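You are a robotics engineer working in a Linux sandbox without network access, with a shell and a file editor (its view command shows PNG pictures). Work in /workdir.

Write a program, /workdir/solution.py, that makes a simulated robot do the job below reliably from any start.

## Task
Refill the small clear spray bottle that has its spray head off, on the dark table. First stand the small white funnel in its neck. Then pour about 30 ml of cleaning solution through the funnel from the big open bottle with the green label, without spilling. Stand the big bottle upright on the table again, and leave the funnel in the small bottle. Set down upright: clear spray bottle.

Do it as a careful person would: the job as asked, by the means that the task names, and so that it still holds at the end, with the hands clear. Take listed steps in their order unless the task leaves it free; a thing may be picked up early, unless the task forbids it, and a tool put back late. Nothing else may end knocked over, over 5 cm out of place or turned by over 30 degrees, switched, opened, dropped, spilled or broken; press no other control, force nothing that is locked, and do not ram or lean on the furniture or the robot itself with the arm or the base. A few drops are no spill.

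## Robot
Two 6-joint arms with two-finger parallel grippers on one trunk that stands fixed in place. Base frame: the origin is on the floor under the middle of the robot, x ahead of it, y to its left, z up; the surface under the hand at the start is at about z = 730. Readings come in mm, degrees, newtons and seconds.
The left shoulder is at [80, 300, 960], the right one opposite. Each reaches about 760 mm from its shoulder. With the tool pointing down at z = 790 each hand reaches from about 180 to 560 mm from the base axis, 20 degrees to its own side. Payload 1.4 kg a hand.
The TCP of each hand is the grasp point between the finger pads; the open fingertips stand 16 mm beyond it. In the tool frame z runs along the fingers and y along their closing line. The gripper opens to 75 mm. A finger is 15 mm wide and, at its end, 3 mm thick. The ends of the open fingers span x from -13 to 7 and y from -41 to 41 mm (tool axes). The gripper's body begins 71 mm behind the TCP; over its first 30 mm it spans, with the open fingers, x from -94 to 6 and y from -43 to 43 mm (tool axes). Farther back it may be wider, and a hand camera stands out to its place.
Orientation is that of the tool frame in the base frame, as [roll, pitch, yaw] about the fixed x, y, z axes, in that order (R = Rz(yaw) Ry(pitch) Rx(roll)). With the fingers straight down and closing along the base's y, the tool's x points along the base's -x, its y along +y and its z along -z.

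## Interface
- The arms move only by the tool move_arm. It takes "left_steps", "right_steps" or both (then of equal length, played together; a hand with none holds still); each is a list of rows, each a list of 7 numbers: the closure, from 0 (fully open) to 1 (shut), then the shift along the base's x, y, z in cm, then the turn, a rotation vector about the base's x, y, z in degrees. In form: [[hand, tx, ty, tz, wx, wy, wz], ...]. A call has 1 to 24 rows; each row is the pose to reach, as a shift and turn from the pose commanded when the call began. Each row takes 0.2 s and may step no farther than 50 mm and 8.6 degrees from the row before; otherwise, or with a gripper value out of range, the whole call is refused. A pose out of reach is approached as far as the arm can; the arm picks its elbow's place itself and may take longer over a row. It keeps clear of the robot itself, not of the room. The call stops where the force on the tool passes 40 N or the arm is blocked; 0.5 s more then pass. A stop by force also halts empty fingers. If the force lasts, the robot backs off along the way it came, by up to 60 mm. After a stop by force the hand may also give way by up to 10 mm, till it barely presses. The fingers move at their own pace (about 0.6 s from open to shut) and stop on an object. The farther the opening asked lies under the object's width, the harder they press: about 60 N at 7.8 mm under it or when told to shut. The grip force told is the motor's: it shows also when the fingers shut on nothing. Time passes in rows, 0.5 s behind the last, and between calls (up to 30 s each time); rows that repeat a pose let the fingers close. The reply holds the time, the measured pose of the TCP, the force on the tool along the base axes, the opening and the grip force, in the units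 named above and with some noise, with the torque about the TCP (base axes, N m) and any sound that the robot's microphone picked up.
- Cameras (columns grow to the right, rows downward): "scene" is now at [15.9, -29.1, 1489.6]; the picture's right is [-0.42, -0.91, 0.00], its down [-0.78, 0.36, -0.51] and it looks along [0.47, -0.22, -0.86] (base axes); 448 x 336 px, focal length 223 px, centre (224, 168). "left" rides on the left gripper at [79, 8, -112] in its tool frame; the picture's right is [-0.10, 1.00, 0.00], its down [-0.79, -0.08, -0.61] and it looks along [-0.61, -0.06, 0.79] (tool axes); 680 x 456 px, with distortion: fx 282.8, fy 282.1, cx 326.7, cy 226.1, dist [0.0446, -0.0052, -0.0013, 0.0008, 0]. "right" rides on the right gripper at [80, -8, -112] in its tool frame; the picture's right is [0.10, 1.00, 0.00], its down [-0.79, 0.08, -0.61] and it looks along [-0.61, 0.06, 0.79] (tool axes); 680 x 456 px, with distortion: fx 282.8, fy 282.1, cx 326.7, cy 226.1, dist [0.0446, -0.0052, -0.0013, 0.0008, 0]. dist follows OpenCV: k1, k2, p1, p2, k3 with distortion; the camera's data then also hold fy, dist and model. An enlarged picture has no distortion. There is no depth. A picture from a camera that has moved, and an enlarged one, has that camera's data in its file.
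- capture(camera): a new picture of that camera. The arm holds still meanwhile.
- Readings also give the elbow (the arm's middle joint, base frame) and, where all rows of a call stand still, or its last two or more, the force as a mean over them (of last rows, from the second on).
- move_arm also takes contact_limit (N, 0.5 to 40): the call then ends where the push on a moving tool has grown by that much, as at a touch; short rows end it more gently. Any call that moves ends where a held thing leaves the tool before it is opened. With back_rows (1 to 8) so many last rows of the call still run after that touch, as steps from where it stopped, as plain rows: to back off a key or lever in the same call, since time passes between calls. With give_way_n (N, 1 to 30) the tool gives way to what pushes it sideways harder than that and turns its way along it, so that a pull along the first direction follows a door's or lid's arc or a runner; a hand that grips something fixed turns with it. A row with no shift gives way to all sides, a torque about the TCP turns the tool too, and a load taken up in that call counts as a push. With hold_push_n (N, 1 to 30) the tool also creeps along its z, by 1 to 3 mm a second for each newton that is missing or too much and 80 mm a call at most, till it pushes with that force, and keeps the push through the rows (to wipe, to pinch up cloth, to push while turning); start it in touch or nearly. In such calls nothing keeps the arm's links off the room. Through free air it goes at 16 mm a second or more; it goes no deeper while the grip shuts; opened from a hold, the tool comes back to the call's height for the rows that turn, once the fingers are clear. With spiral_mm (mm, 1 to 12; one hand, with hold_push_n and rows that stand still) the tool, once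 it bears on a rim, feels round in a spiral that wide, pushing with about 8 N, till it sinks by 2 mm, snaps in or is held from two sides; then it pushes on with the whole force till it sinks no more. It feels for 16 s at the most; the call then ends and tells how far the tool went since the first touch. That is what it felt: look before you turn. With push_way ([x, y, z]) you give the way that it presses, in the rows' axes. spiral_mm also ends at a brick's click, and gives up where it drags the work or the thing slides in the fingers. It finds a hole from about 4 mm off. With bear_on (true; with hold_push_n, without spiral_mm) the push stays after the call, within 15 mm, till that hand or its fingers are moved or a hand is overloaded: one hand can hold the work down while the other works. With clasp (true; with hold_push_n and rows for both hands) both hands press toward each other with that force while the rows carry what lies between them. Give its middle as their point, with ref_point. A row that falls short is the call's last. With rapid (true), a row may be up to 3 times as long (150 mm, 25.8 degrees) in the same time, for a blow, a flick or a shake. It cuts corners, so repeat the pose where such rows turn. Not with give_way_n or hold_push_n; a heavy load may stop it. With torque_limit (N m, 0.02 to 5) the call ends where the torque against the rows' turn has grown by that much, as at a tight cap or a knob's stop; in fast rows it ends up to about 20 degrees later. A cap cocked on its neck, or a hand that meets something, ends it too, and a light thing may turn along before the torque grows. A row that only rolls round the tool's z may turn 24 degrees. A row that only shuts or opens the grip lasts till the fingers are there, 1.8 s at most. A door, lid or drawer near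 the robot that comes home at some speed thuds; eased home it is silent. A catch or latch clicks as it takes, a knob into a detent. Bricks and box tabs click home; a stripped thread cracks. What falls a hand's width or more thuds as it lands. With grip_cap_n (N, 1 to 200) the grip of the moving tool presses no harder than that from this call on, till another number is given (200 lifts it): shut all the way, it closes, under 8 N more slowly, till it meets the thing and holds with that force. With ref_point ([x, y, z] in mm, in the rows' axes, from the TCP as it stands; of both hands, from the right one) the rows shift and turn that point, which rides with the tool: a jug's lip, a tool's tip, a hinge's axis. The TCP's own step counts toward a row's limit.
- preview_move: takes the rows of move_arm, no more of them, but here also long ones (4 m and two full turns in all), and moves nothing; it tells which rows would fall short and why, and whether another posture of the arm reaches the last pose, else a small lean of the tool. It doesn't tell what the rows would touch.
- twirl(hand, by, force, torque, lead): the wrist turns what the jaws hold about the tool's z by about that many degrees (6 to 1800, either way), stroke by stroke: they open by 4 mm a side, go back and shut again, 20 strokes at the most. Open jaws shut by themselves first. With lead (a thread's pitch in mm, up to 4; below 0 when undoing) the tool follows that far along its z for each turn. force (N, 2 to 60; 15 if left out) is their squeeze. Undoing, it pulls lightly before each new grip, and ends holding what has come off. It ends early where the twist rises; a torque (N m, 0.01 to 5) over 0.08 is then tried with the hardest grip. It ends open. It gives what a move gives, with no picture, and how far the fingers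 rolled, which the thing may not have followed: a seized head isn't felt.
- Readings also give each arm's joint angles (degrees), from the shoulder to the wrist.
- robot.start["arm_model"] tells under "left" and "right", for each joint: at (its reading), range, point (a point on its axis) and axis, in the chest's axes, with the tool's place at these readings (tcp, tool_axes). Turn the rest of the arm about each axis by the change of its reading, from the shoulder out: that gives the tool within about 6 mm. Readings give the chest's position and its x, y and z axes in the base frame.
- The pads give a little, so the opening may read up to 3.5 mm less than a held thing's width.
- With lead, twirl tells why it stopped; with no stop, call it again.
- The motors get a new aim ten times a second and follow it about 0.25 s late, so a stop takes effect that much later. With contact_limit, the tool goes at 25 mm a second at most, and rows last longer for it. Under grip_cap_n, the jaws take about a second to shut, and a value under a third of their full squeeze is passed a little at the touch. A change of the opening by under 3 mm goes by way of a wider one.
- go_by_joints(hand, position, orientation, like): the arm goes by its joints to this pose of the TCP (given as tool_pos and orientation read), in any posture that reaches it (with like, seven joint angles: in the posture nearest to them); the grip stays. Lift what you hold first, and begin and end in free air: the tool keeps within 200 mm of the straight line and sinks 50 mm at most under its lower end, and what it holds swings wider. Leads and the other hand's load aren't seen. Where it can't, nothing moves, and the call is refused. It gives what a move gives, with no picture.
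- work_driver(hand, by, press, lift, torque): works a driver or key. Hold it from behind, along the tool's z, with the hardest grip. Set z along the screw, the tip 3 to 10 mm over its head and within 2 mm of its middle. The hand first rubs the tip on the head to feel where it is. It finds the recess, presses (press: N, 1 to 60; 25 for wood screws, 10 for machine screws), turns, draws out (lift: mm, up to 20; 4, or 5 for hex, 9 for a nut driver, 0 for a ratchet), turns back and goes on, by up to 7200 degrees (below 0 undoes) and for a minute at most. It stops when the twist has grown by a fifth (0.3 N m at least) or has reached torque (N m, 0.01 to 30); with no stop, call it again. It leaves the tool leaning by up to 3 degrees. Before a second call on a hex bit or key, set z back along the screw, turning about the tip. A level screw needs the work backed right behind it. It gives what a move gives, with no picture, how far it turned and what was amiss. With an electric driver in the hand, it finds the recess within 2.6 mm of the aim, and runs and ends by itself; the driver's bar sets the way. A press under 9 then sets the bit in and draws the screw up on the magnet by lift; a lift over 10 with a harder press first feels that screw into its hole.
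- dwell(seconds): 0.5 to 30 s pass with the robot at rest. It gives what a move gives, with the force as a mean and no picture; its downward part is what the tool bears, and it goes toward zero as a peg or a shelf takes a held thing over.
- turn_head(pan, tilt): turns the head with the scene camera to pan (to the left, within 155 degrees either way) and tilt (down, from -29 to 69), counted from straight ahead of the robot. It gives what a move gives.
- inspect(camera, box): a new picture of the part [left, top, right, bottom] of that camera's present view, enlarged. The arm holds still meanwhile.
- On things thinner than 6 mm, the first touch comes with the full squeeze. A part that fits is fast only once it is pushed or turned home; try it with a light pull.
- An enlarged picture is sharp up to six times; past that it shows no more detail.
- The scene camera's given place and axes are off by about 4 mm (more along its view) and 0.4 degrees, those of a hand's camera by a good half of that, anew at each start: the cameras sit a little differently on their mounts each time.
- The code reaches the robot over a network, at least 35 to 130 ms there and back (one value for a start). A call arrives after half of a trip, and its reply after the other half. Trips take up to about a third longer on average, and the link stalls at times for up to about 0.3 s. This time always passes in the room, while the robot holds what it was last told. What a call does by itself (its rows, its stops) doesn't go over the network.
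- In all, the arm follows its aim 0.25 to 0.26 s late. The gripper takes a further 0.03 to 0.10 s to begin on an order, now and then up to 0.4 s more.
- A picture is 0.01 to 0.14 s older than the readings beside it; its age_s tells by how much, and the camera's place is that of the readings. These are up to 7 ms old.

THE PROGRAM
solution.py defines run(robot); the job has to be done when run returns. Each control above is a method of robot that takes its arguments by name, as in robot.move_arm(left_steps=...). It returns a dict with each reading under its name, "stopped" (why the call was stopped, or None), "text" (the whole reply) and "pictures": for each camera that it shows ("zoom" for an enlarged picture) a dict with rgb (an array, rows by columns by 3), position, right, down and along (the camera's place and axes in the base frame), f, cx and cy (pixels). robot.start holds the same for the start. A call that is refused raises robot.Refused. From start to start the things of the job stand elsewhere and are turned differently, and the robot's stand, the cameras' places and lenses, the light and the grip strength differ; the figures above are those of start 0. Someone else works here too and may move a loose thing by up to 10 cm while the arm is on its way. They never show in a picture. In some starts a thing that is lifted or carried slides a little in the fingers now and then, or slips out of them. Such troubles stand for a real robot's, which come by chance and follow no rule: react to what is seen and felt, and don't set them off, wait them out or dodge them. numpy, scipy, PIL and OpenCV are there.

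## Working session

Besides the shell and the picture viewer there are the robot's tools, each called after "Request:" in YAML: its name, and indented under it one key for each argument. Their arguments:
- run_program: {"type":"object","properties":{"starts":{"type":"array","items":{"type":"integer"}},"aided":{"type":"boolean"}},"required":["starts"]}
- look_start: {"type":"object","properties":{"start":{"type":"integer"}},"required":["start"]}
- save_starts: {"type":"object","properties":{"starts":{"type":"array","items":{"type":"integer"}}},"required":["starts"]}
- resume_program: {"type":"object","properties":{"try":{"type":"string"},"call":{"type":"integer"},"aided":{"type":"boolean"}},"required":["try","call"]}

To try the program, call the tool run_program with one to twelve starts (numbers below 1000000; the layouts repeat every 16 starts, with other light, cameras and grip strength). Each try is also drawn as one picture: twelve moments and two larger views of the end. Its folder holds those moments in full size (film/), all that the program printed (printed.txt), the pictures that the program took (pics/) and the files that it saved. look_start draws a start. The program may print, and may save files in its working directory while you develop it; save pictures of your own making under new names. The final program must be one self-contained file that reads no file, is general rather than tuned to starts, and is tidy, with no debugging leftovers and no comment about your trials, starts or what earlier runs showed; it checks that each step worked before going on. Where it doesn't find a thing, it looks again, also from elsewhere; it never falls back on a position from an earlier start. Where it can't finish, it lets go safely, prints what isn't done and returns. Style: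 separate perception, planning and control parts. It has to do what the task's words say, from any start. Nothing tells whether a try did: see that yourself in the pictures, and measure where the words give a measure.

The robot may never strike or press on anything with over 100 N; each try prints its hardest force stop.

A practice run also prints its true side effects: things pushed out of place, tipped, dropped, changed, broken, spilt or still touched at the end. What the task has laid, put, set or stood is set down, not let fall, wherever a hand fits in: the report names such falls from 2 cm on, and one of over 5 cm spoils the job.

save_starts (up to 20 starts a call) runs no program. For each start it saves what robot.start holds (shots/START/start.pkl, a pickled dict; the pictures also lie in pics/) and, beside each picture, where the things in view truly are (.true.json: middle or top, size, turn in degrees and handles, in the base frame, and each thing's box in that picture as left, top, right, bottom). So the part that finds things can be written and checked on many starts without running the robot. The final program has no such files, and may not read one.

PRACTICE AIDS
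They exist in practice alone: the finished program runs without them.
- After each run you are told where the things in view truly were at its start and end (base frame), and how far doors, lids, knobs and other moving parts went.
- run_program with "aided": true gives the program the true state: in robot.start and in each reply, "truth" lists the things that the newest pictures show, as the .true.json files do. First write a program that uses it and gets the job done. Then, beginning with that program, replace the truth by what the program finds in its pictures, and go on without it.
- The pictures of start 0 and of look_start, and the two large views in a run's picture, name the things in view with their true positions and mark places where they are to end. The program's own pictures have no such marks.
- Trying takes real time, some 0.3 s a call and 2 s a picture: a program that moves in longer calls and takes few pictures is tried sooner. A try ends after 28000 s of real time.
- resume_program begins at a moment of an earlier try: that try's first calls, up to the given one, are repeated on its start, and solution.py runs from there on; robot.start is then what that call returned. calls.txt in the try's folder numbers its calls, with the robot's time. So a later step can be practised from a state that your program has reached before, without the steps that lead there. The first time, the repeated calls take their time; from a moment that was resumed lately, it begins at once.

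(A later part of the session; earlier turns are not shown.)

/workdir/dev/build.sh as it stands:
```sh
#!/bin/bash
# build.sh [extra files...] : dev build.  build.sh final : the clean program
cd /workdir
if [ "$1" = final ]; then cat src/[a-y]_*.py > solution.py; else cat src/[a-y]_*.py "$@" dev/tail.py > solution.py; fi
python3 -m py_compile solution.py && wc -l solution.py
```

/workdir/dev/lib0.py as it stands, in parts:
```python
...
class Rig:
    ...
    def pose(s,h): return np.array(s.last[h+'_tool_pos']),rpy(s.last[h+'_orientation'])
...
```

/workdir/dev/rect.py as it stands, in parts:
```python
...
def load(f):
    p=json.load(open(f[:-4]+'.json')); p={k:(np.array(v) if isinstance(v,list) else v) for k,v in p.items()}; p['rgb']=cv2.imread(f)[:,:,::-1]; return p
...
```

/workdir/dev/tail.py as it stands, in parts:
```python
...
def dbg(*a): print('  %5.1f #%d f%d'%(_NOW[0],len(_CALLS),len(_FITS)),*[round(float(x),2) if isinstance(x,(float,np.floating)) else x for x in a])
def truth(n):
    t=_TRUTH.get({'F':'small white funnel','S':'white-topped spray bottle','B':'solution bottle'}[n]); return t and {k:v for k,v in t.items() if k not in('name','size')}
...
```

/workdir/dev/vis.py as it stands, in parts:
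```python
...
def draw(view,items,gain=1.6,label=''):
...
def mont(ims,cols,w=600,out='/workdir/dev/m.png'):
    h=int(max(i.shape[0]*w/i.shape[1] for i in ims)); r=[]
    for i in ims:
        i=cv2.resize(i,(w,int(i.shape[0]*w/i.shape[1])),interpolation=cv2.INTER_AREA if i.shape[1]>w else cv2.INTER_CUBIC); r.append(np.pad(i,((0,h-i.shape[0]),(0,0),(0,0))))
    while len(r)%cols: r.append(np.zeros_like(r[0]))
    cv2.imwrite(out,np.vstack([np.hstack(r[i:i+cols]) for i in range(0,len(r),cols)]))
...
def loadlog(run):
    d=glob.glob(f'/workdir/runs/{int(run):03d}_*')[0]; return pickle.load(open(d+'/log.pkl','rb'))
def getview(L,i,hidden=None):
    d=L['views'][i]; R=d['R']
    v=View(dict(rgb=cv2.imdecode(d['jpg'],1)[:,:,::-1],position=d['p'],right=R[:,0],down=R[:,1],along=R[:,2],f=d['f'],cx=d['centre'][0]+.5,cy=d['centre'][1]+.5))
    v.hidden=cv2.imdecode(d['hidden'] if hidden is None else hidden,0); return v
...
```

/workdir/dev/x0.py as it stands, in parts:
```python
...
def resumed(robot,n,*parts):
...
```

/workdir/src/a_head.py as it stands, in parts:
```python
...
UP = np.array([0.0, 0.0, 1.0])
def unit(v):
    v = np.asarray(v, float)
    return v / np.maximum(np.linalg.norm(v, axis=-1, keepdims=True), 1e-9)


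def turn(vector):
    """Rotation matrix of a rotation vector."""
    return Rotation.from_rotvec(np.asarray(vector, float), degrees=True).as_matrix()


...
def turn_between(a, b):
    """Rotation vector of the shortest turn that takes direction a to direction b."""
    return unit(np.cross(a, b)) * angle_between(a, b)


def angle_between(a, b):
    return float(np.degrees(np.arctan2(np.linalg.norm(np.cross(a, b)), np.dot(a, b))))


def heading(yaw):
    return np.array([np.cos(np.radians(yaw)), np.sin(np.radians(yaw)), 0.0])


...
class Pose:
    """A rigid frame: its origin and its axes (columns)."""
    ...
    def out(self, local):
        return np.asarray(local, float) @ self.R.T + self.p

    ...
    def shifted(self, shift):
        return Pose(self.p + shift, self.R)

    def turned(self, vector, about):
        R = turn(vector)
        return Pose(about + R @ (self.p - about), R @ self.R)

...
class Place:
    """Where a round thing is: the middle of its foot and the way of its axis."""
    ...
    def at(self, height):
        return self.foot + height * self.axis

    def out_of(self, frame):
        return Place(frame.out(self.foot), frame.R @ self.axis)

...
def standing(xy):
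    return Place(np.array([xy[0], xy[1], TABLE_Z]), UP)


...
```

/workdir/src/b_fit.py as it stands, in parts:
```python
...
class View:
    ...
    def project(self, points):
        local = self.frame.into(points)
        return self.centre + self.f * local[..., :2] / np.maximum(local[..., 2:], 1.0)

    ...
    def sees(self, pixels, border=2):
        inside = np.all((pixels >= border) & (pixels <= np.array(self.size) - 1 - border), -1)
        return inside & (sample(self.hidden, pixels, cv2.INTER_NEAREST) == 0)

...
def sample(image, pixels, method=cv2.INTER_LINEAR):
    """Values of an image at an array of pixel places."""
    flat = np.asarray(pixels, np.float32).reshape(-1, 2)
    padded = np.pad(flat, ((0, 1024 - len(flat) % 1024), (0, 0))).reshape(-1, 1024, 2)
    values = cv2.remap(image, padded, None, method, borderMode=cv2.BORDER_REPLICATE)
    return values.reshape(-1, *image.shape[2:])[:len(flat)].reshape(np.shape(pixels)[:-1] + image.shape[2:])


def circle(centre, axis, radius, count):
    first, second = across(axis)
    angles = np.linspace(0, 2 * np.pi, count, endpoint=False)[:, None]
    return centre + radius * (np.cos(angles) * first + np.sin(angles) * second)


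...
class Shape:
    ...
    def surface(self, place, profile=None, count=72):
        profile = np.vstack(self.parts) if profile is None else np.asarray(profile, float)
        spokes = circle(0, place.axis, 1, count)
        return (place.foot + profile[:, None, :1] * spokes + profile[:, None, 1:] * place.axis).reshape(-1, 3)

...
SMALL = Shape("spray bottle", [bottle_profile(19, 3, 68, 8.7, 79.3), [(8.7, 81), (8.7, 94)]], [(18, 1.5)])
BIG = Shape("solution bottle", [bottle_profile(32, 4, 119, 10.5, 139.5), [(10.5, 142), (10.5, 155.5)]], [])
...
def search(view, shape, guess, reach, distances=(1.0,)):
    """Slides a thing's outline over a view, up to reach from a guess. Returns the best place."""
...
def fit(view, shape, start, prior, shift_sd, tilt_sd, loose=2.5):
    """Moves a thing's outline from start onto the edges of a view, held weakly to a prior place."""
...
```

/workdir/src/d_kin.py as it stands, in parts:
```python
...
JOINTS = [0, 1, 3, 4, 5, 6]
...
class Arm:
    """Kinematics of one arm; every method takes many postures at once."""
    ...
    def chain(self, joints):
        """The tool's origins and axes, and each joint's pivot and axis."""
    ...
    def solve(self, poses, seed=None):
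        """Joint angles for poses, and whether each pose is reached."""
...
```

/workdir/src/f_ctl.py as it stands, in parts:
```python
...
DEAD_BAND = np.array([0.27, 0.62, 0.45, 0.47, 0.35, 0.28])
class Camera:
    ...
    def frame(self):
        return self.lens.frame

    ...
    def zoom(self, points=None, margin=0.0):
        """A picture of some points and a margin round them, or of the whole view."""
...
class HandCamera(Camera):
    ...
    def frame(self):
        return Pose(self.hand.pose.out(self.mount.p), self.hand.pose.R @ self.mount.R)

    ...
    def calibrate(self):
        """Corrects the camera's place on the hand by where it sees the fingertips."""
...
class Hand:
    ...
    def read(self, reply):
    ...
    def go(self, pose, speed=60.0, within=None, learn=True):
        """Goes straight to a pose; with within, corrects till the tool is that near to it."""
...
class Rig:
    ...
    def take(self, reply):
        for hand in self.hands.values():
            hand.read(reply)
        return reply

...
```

View /workdir/dev/m.png

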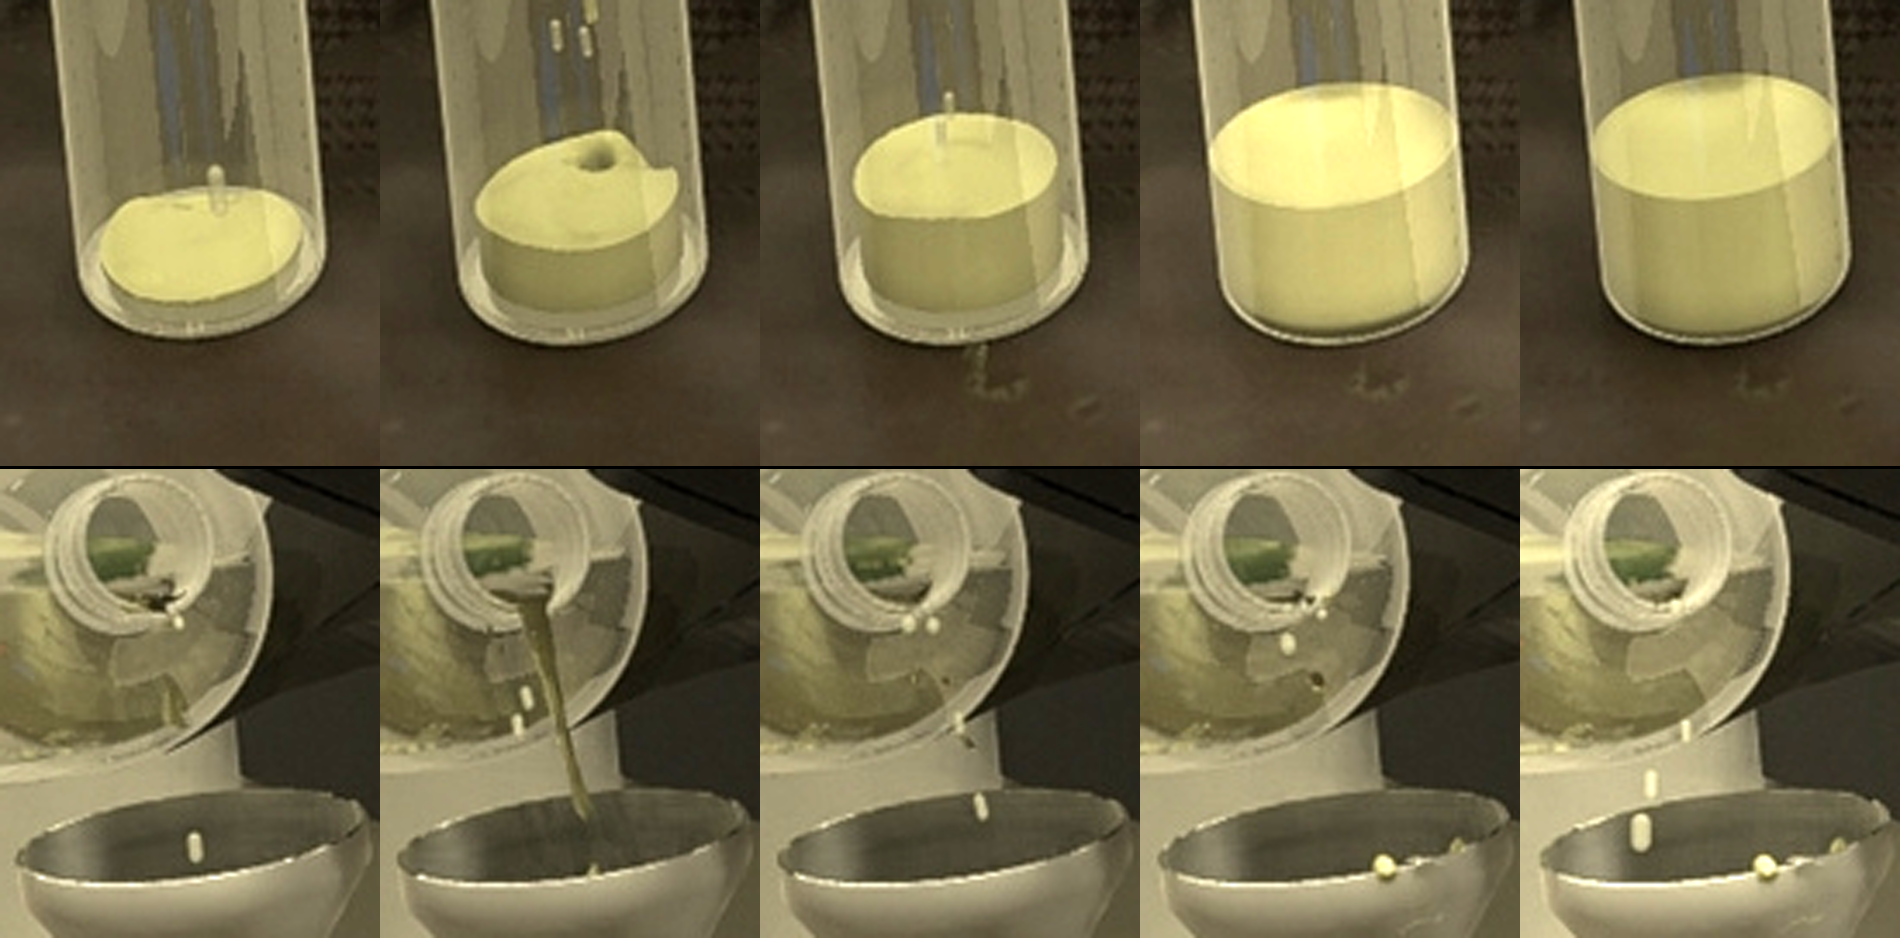

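```bash
cd /workdir; python3 - <<'EOF'
import json,glob
for n in range(16):
    T={}
    for f in glob.glob(f'shots/{n}/pics/*.true.json'):
        for t in json.load(open(f))['things']: T[t['name']]=t
    if n==0 or n==3: print(list(T))
    for k,t in T.items():
        if 'scale' in k: print(n,t)
EOF
```

```text
['small white funnel', 'white-topped spray bottle', 'solution bottle', 'dark table', 'pink spray button', 'pink spray head', 'purple spray button', 'white spray button', 'white spray head', 'purple spray head', 'pink-topped spray bottle', 'dip tube of the white head', 'dip tube of the pink head', 'purple-topped spray bottle', 'dip tube of the purple head', 'blue spray button']
['small white funnel', 'white-topped spray bottle', 'solution bottle', 'dark table', 'white spray button', 'white spray head', 'pink spray button', 'dip tube of the white head', 'pink spray head', 'pink-topped spray bottle', 'folded duster', 'dip tube of the pink head']
```

```bash
cd /workdir; python3 - <<'EOF'
import cv2,json
import numpy as np
im=cv2.imread('runs/005_start0/pics/039_zoom.png'); print(im.shape)
a=cv2.resize(im[0:110,0:150],None,fx=6,fy=6,interpolation=cv2.INTER_CUBIC)
im=cv2.imread('runs/005_start0/pics/048_zoom.png')
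b=cv2.resize(im[60:170,170:320],None,fx=6,fy=6,interpolation=cv2.INTER_CUBIC)
cv2.imwrite('dev/m.png',np.clip(np.hstack([a,b])*1.6,0,255).astype('u1'))
EOF
grep -l -i scale shots/*/pics/*.true.json runs/*/pics/*.json | head
```

```text
(336, 448, 3)
```

View /workdir/dev/m.png

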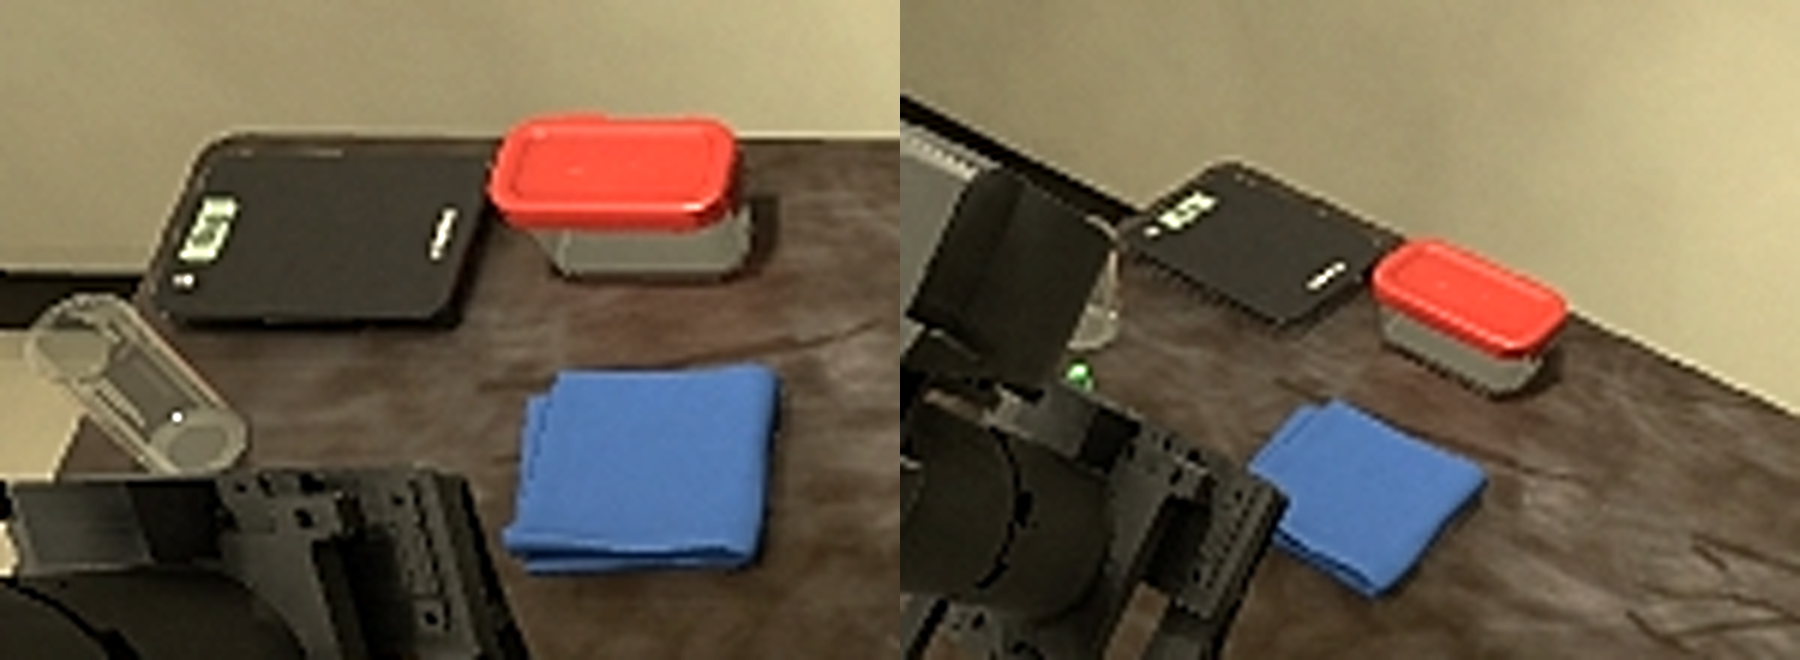

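```bash
cd /workdir; cat > dev/e10.py <<'EOF'

def run(robot):
    DEAD_BAND[:]=[.17,.45,.3,.25,.22,.2]
    rig=resumed(robot,0,(6,67),(8,85),(9,40),(10,11),(12,36)); h=rig.hands['right']; o=rig.hands['left']
    h.sag=np.array([0,1.0,.3,0.3,0,0])
    h.camera.mount=h.camera.mount.shifted([-.2,1.8,-.8])
    S=standing([318,-72]); H=80
    held=Place(np.array([2.5,.4,.5])-80*unit([-48.7,1.1,-30.2]),unit([-48.7,1.1,-30.2]))
    way=heading(90)
    lip=lambda b: b.at(155.5)+10.5*unit(b.axis*b.axis[2]-UP+1e-3*way)
    def step(t,where,speed=50):
        now=held.out_of(h.pose); axis=turn(t*np.cross(UP,way))@UP
        want=h.pose.turned(turn_between(now.axis,axis),now.at(155.5)).shifted(np.array(where)-now.at(155.5))
        h.go(want,speed); dbg('tilt',angle_between(held.out_of(h.pose).axis,UP),truth('B'))
    def level():
        step(30,[400,-120,1020],100); step(0,[420,-150,1030],100); step(0,[440,-30,1030],100); step(0,[440,-30,930],100)
        rig.take(robot.dwell(seconds=5))
        now=held.out_of(h.pose)
        h.camera.zoom(BIG.surface(now,count=8),8); o.camera.zoom(BIG.surface(now,count=8),15); dbg('level views',len(_VIEWS)-2,truth('B'))
    o.camera.zoom(SMALL.surface(S,count=8),15)
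    o.go(o.pose.shifted([0,70,0]),100)
    level()
    step(0,[440,-30,1030],100); step(40,[440,-20,980],100); step(70,[440,-10,920],80); step(87,[440,-10,900],30)
    rig.take(robot.dwell(seconds=5)); o.camera.zoom()
    step(65,[440,-10,940],60)
    level()
EOF
dev/build.sh dev/x0.py dev/e10.py; tail -3 runs/012_start0/calls.txt
```

```text
828 solution.py
238 313.0 s inspect
239 316.7 s dwell
240 316.9 s inspect
```

Request:
resume_program:
  try: "012_start0"
  call: 239
  aided: true

```text
start 0: the program ran to its end; ended at 381 s after 24 calls; force stops 0; side effects: spilled 38 ml or g; solution bottle is still touched; something was spilt; picture: runs/013_start0/film.png
truly, at the start (base frame, mm): small white funnel middle [412.0, -72.0, 760.0], turned 173.0 degrees; white-topped spray bottle middle [318.0, -72.0, 777.0], turned -176.0 degrees; solution bottle middle [583.0, -88.0, 808.0], turned 130.0 degrees; dark table top [600.0, 292.0, 730.0], turned 180.0 degrees; pink spray button middle [419.0, -181.0, 837.0], slid to -0.0 (shut 0.0, open 5.0); pink spray head middle [419.0, -181.0, 805.0], turned -140.0 degrees; purple spray button middle [476.0, -173.0, 837.0], slid to -0.0 (shut 0.0, open 5.0); white spray button middle [280.0, -197.0, 740.0], slid to -0.0 (shut 0.0, open 5.0); white spray head middle [309.0, -184.0, 740.0], turned 115.0 degrees; purple spray head middle [476.0, -173.0, 805.0], turned -30.0 degrees; pink-topped spray bottle middle [419.0, -181.0, 776.0], turned -140.0 degrees; dip tube of the white head middle [356.0, -164.0, 736.0], turned to 0.1 degrees (shut -32.0, open 32.0); dip tube of the pink head middle [422.0, -179.0, 756.0], turned to -0.1 degrees (shut -32.0, open 32.0); purple-topped spray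 bottle middle [476.0, -173.0, 776.0], turned -30.0 degrees; dip tube of the purple head middle [472.0, -175.0, 756.0], turned to -0.1 degrees (shut -32.0, open 32.0); blue spray button middle [470.0, 650.0, 837.0], slid to -0.0 (shut 0.0, open 5.0)
truly, at the end (base frame, mm): small white funnel middle [318.0, -72.0, 828.0], turned -177.0 degrees; white-topped spray bottle middle [318.0, -72.0, 777.0], turned -176.0 degrees; solution bottle middle [442.0, -36.0, 842.0], turned -165.0 degrees; purple spray button middle [476.0, -173.0, 837.0], slid to -0.0 (shut 0.0, open 5.0); purple spray head middle [476.0, -173.0, 805.0], turned -30.0 degrees; pink spray button middle [419.0, -181.0, 837.0], slid to -0.0 (shut 0.0, open 5.0); pink spray head middle [419.0, -181.0, 805.0], turned -140.0 degrees; purple-topped spray bottle middle [476.0, -173.0, 776.0], turned -30.0 degrees; pink-topped spray bottle middle [419.0, -181.0, 776.0], turned -140.0 degrees; dip tube of the purple head middle [472.0, -175.0, 756.0], turned to -0.1 degrees (shut -32.0, open 32.0); dip tube of the pink head middle [422.0, -179.0, 756.0], turned to -0.1 degrees (shut -32.0, open 32.0); dip tube of the white head middle [356.0, -164.0, 736.0], turned to 0.1 degrees (shut -32.0, open 32.0); white spray head middle [309.0, -184.0, 740.0], turned 115.0 degrees; white spray button middle [280.0, -197.0, 740.0], slid to -0.0 (shut 0.0, open 5.0); flip lid of the solution bottle middle [750.0, -30.0, 750.0], turned to -0.0 degrees (shut 0.0, open 150.0); teal cap middle [750.0, -30.0, 740.0], turned 180.0 degrees
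truly, parts that move: pink spray button slides from 0 (shut) to 5 (open) mm: -0 at the start, -0 to -0 on the way, -0 at the end; purple spray button slides from 0 (shut) to 5 (open) mm: -0 at the start, -0 to -0 on the way, -0 at the end; white spray button slides from 0 (shut) to 5 (open) mm: -0 at the start, -0 to -0 on the way, -0 at the end; dip tube of the white head turns from -32 (shut) to 32 (open) degrees: 0.1 at the start, 0.1 to 0.1 on the way, 0.1 at the end; dip tube of the pink head turns from -32 (shut) to 32 (open) degrees: -0.1 at the start, -0.1 to -0.1 on the way, -0.1 at the end; dip tube of the purple head turns from -32 (shut) to 32 (open) degrees: -0.1 at the start, -0.1 to -0.1 on the way, -0.1 at the end; blue spray button slides from 0 (shut) to 5 (open) mm: -0 at the start, -0 to -0 on the way, -0 at the end; flip lid of the solution bottle turns from 0 (shut) to 150 (open) degrees: -0 at the start, -0 to -0 on the way, -0 at the end
  324.0 #3 f0 tilt 30.44 {'centre': [392.0, -166.0, 945.0], 'yaw': -165.0, 'tilt': 30, 'foot_top_z': [856.0, 1034.0]}
  327.1 #4 f0 tilt 1.38 {'centre': [417.0, -156.0, 941.0], 'yaw': -162.0, 'tilt': 4, 'foot_top_z': [861.0, 1022.0]}
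  329.5 #5 f0 tilt 1.32 {'centre': [436.0, -38.0, 939.0], 'yaw': -162.0, 'tilt': 5, 'foot_top_z': [858.0, 1020.0]}
  331.6 #6 f0 tilt 0.13 {'centre': [441.0, -35.0, 844.0], 'yaw': -162.0, 'tilt': 4, 'foot_top_z': [763.0, 924.0]}
  337.3 #9 f0 level views 1 {'centre': [441.0, -35.0, 843.0], 'yaw': -162.0, 'tilt': 4, 'foot_top_z': [763.0, 924.0]}
  339.8 #10 f0 tilt 0.76 {'centre': [440.0, -35.0, 936.0], 'yaw': -162.0, 'tilt': 4, 'foot_top_z': [855.0, 1017.0]}
  343.6 #11 f0 tilt 37.75 {'centre': [440.0, -72.0, 917.0], 'yaw': -166.0, 'tilt': 37, 'foot_top_z': [830.0, 1004.0]}
  347.6 #12 f0 tilt 66.67 {'centre': [443.0, -83.0, 891.0], 'yaw': -174.0, 'tilt': 66, 'foot_top_z': [822.0, 960.0]}
  354.5 #14 f0 tilt 85.7 {'centre': [444.0, -93.0, 894.0], 'yaw': 180.0, 'tilt': 85, 'foot_top_z': [847.0, 942.0]}
  363.9 #17 f0 tilt 66.45 {'centre': [440.0, -91.0, 901.0], 'yaw': -174.0, 'tilt': 66, 'foot_top_z': [832.0, 970.0]}
  367.5 #18 f0 tilt 31.79 {'centre': [393.0, -170.0, 944.0], 'yaw': -167.0, 'tilt': 31, 'foot_top_z': [856.0, 1033.0]}
  370.8 #19 f0 tilt 2.04 {'centre': [418.0, -158.0, 941.0], 'yaw': -165.0, 'tilt': 4, 'foot_top_z': [860.0, 1021.0]}
  373.2 #20 f0 tilt 1.02 {'centre': [437.0, -40.0, 938.0], 'yaw': -165.0, 'tilt': 4, 'foot_top_z': [857.0, 1018.0]}
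  375.3 #21 f0 tilt 0.3 {'centre': [442.0, -36.0, 842.0], 'yaw': -165.0, 'tilt': 4, 'foot_top_z': [762.0, 923.0]}
  380.9 #24 f0 level views 4 {'centre': [442.0, -36.0, 842.0], 'yaw': -165.0, 'tilt': 4, 'foot_top_z': [761.0, 922.0]}
real 300 cpu 3
```

```bash
cd /workdir; cat > dev/t8.py <<'EOF'
exec(open('/workdir/dev/vis.py').read())
ims=[]
def level(v,pl,r,lo,hi,up):
    hs=np.arange(lo,hi,.1); out=[]
    for h in hs:
        P=circle(pl.at(h),up,r,120); d=(P-pl.at(h))@unit((v.frame.p-pl.at(h))*[1,1,0])/r
        u=v.project(P); t=sample(v.rgb,u); ok=v.sees(u); y=np.log(t[:,1]+5)-np.log(t[:,2]+5)+0.5*np.log(t[:,1]+5)
        out.append([y[(d>.8)&ok].mean(),y[(d<-.8)&ok].mean()])
    g=ndimage.gaussian_filter1d(np.array(out),3,axis=0,order=1)
    return [(round(hs[np.argmax(np.abs(g[:,k]))],1),round(float(g[np.argmax(np.abs(g[:,k])),k]*100),2)) for k in (0,1)]
L8=loadlog(8); L=loadlog(13)
for i in (2,3,4,5,6,7):
    F=L8['fits'][i]; v=getview(L8,F['view'],F['hidden']); pl=Place(F['foot'],F['axis']); print('init',i,level(v,pl,31.3,70,105,pl.axis))
for i,c in ((1,[441,-35,843]),(2,[441,-35,843]),(4,[442,-36,842]),(5,[442,-36,842])):
    v=getview(L,i); g=Place(np.array(c,float)-78*UP,UP)
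    if i in(2,5): v.hidden[:]=0
    s=fit(v,BIG,search(v,BIG,g,30,[.94,.97,1,1.03,1.06]),g,15,5,loose=5); s=fit(v,BIG,s.place,g,15,5)
    print(i,s.place.foot,s.place.axis,s.match,level(v,s.place,31.3,60,100,UP),level(v,s.place,31.3,60,100,s.place.axis)); ims.append(draw(v,[(BIG,s.place,(0,0,255))],1.3))
S=standing([318,-72]); v=getview(L,0)
s=fit(v,SMALL,search(v,SMALL,S,25,[.97,1,1.03]),S,15,4); print(s.match,level(v,s.place,18.3,10,40,s.place.axis)); ims.append(draw(v,[(SMALL,s.place,(0,0,255))],1.3))
ims.append(draw(getview(L,3),[],1.3))
mont(ims,3,620)
EOF
python3 dev/t8.py
```

```text
init 2 [(np.float64(92.2), 0.79), (np.float64(101.7), 0.56)]
init 3 [(np.float64(92.9), 0.71), (np.float64(100.0), 0.49)]
init 4 [(np.float64(91.5), 1.31), (np.float64(104.0), 0.9)]
init 5 [(np.float64(91.1), 1.35), (np.float64(83.9), -0.22)]
init 6 [(np.float64(91.6), 1.37), (np.float64(70.6), 0.92)]
init 7 [(np.float64(90.8), 0.66), (np.float64(70.5), 0.78)]
1 [440.55 -27.5  777.6 ] [-0.   -0.02  1.  ] 0.8057966828346252 [(np.float64(62.1), -1.07), (np.float64(86.4), -0.37)] [(np.float64(62.6), -1.13), (np.float64(85.8), -0.35)]
2 [438.56 -54.85 766.71] [0.03 0.17 0.99] 0.33623751997947693 [(np.float64(64.8), 2.32), (np.float64(87.4), -0.93)] [(np.float64(70.1), 2.3), (np.float64(81.8), -1.32)]
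4 [440.92 -30.   776.29] [ 0.   -0.02  1.  ] 0.8135592937469482 [(np.float64(71.1), -1.61), (np.float64(70.2), -1.34)] [(np.float64(71.7), -1.41), (np.float64(69.7), -1.17)]
5 [438.83 -51.91 764.23] [ 0.02 -0.02  1.  ] 0.3872639536857605 [(np.float64(62.7), 1.89), (np.float64(71.3), -1.04)] [(np.float64(62.4), 2.51), (np.float64(72.0), -1.21)]
0.7355285882949829 [(np.float64(39.3), -0.84), (np.float64(22.5), -3.6)]
```

View /workdir/dev/m.png

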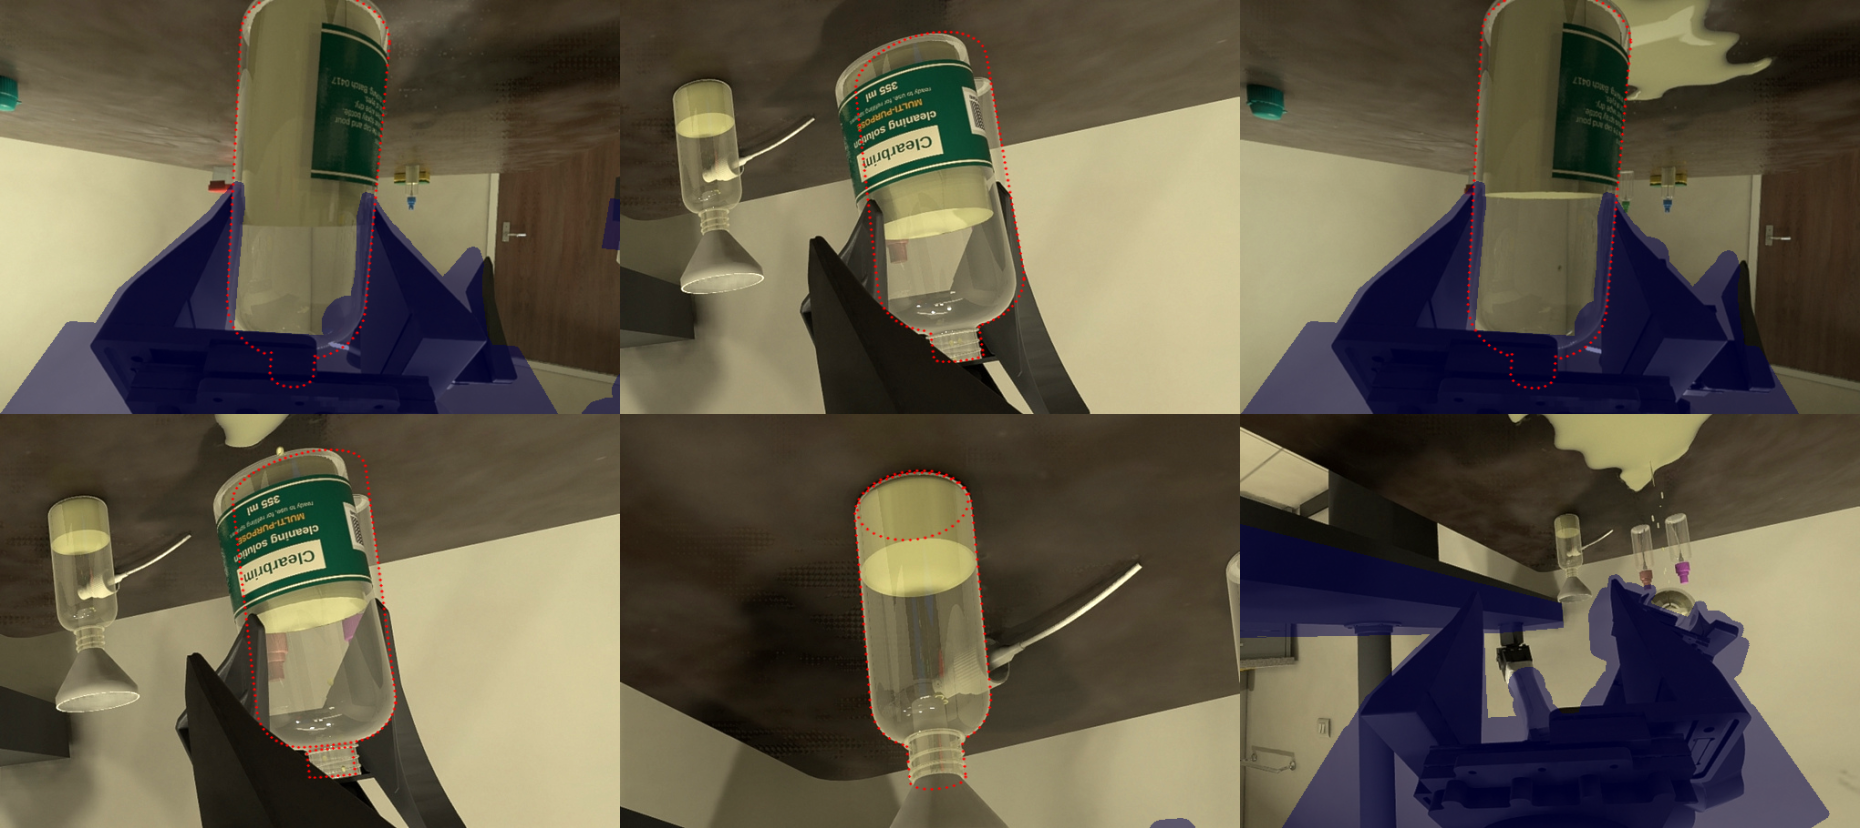

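```bash
cd /workdir
cat > dev/t9.py <<'EOF'
exec(open('/workdir/dev/vis.py').read())
st=loadlog(6)['start']; arm=Arm(st,'right')
aim=Pose(np.array(st['right_tool_pos']),Rotation.from_euler('xyz',st['right_orientation'],degrees=True).as_matrix())
rows=[]; prev=None
for run,n in ((6,67),(8,85),(9,40),(10,11),(12,36),(13,99)):
    for i,(name,k,r) in enumerate(loadlog(run)['calls'][:n]):
        if name=='move_arm' and 'right_steps' in k:
            row=k['right_steps'][-1]; aim=Pose(aim.p+10*np.array(row[1:4]),turn(row[4:])@aim.R)
            P=Pose(np.array(r['right_tool_pos']),Rotation.from_euler('xyz',r['right_orientation'],degrees=True).as_matrix())
            q=arm.solve([P],np.array(r['right_joint angles'])[JOINTS])[0][0]; c=arm.solve([aim],q)[0][0]
            loaded=(run==8 and i>=19) or run>8
            p,R,piv,ax=arm.chain(q); com=P.out([20,0,12]); tq=np.sum(ax[0]*np.cross(com-piv[0],[0,0,-1e-3]),1)*loaded
            if prev is not None: rows.append((c-q,q-prev,tq,run,i))
            prev=q
E,D,T=[np.array([r[k] for r in rows]) for k in range(3)]
ok0=np.array([not(r[3]==6 and r[4]>50) and not(r[3]==8 and r[4]==18) for r in rows])
for j in range(6):
    ok=(np.abs(D[:,j])>0.3)&ok0; A=np.c_[np.ones(ok.sum()),np.sign(D[ok,j]),np.sign(D[ok,j])*np.abs(T[ok,j]),-T[ok,j]]
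    x=np.linalg.lstsq(A,E[ok,j],rcond=None)[0]; print(j,ok.sum(),'bias,band,band/load,deg per (N m at 1 N)',x,'rms %.2f'%np.std(E[ok,j]-A@x),'torque range',T[:,j].min().round(2),T[:,j].max().round(2))
EOF
python3 dev/t9.py
```

```text
0 55 bias,band,band/load,deg per (N m at 1 N) [-0.    0.21  0.    0.  ] rms 0.11 torque range 0.0 0.0
1 74 bias,band,band/load,deg per (N m at 1 N) [-0.06  0.52  0.5   1.87] rms 0.19 torque range 0.0 0.53
2 81 bias,band,band/load,deg per (N m at 1 N) [-0.07  0.46  0.12  1.96] rms 0.20 torque range 0.0 0.41
3 92 bias,band,band/load,deg per (N m at 1 N) [ 0.06  0.34 -0.08 16.37] rms 0.27 torque range -0.08 0.17
4 64 bias,band,band/load,deg per (N m at 1 N) [ 0.01  0.26  1.72 19.57] rms 0.18 torque range -0.14 0.07
5 55 bias,band,band/load,deg per (N m at 1 N) [ 0.08  0.23 -2.89 18.38] rms 0.15 torque range -0.0 0.03
```

```bash
cd /workdir; ls; wc -l src/* dev/*.py; cat dev/build.sh
```

```text
__pycache__
dev
pics
runs
shots
solution.py
src
start0
   99 src/a_head.py
  261 src/b_fit.py
  167 src/d_kin.py
  194 src/f_ctl.py
   13 dev/a1.py
   18 dev/e1.py
   26 dev/e10.py
   20 dev/e2.py
   12 dev/e3.py
   46 dev/e4.py
   28 dev/e5.py
   82 dev/e6.py
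   28 dev/e7.py
   36 dev/e8.py
    8 dev/e9.py
   27 dev/kin.py
   39 dev/lib0.py
   11 dev/mont.py
   23 dev/rect.py
   13 dev/rows.py
    8 dev/sf.py
    9 dev/summ.py
   11 dev/t1.py
    8 dev/t2.py
   32 dev/t3.py
   15 dev/t4.py
   27 dev/t5.py
   24 dev/t6.py
   15 dev/t7.py
   22 dev/t8.py
   19 dev/t9.py
   44 dev/tail.py
   37 dev/vis.py
   37 dev/x0.py
 1459 total
#!/bin/bash
# build.sh [extra files...] : dev build.  build.sh final : the clean program
cd /workdir
if [ "$1" = final ]; then cat src/[a-y]_*.py > solution.py; else cat src/[a-y]_*.py "$@" dev/tail.py > solution.py; fi
python3 -m py_compile solution.py && wc -l solution.py
```

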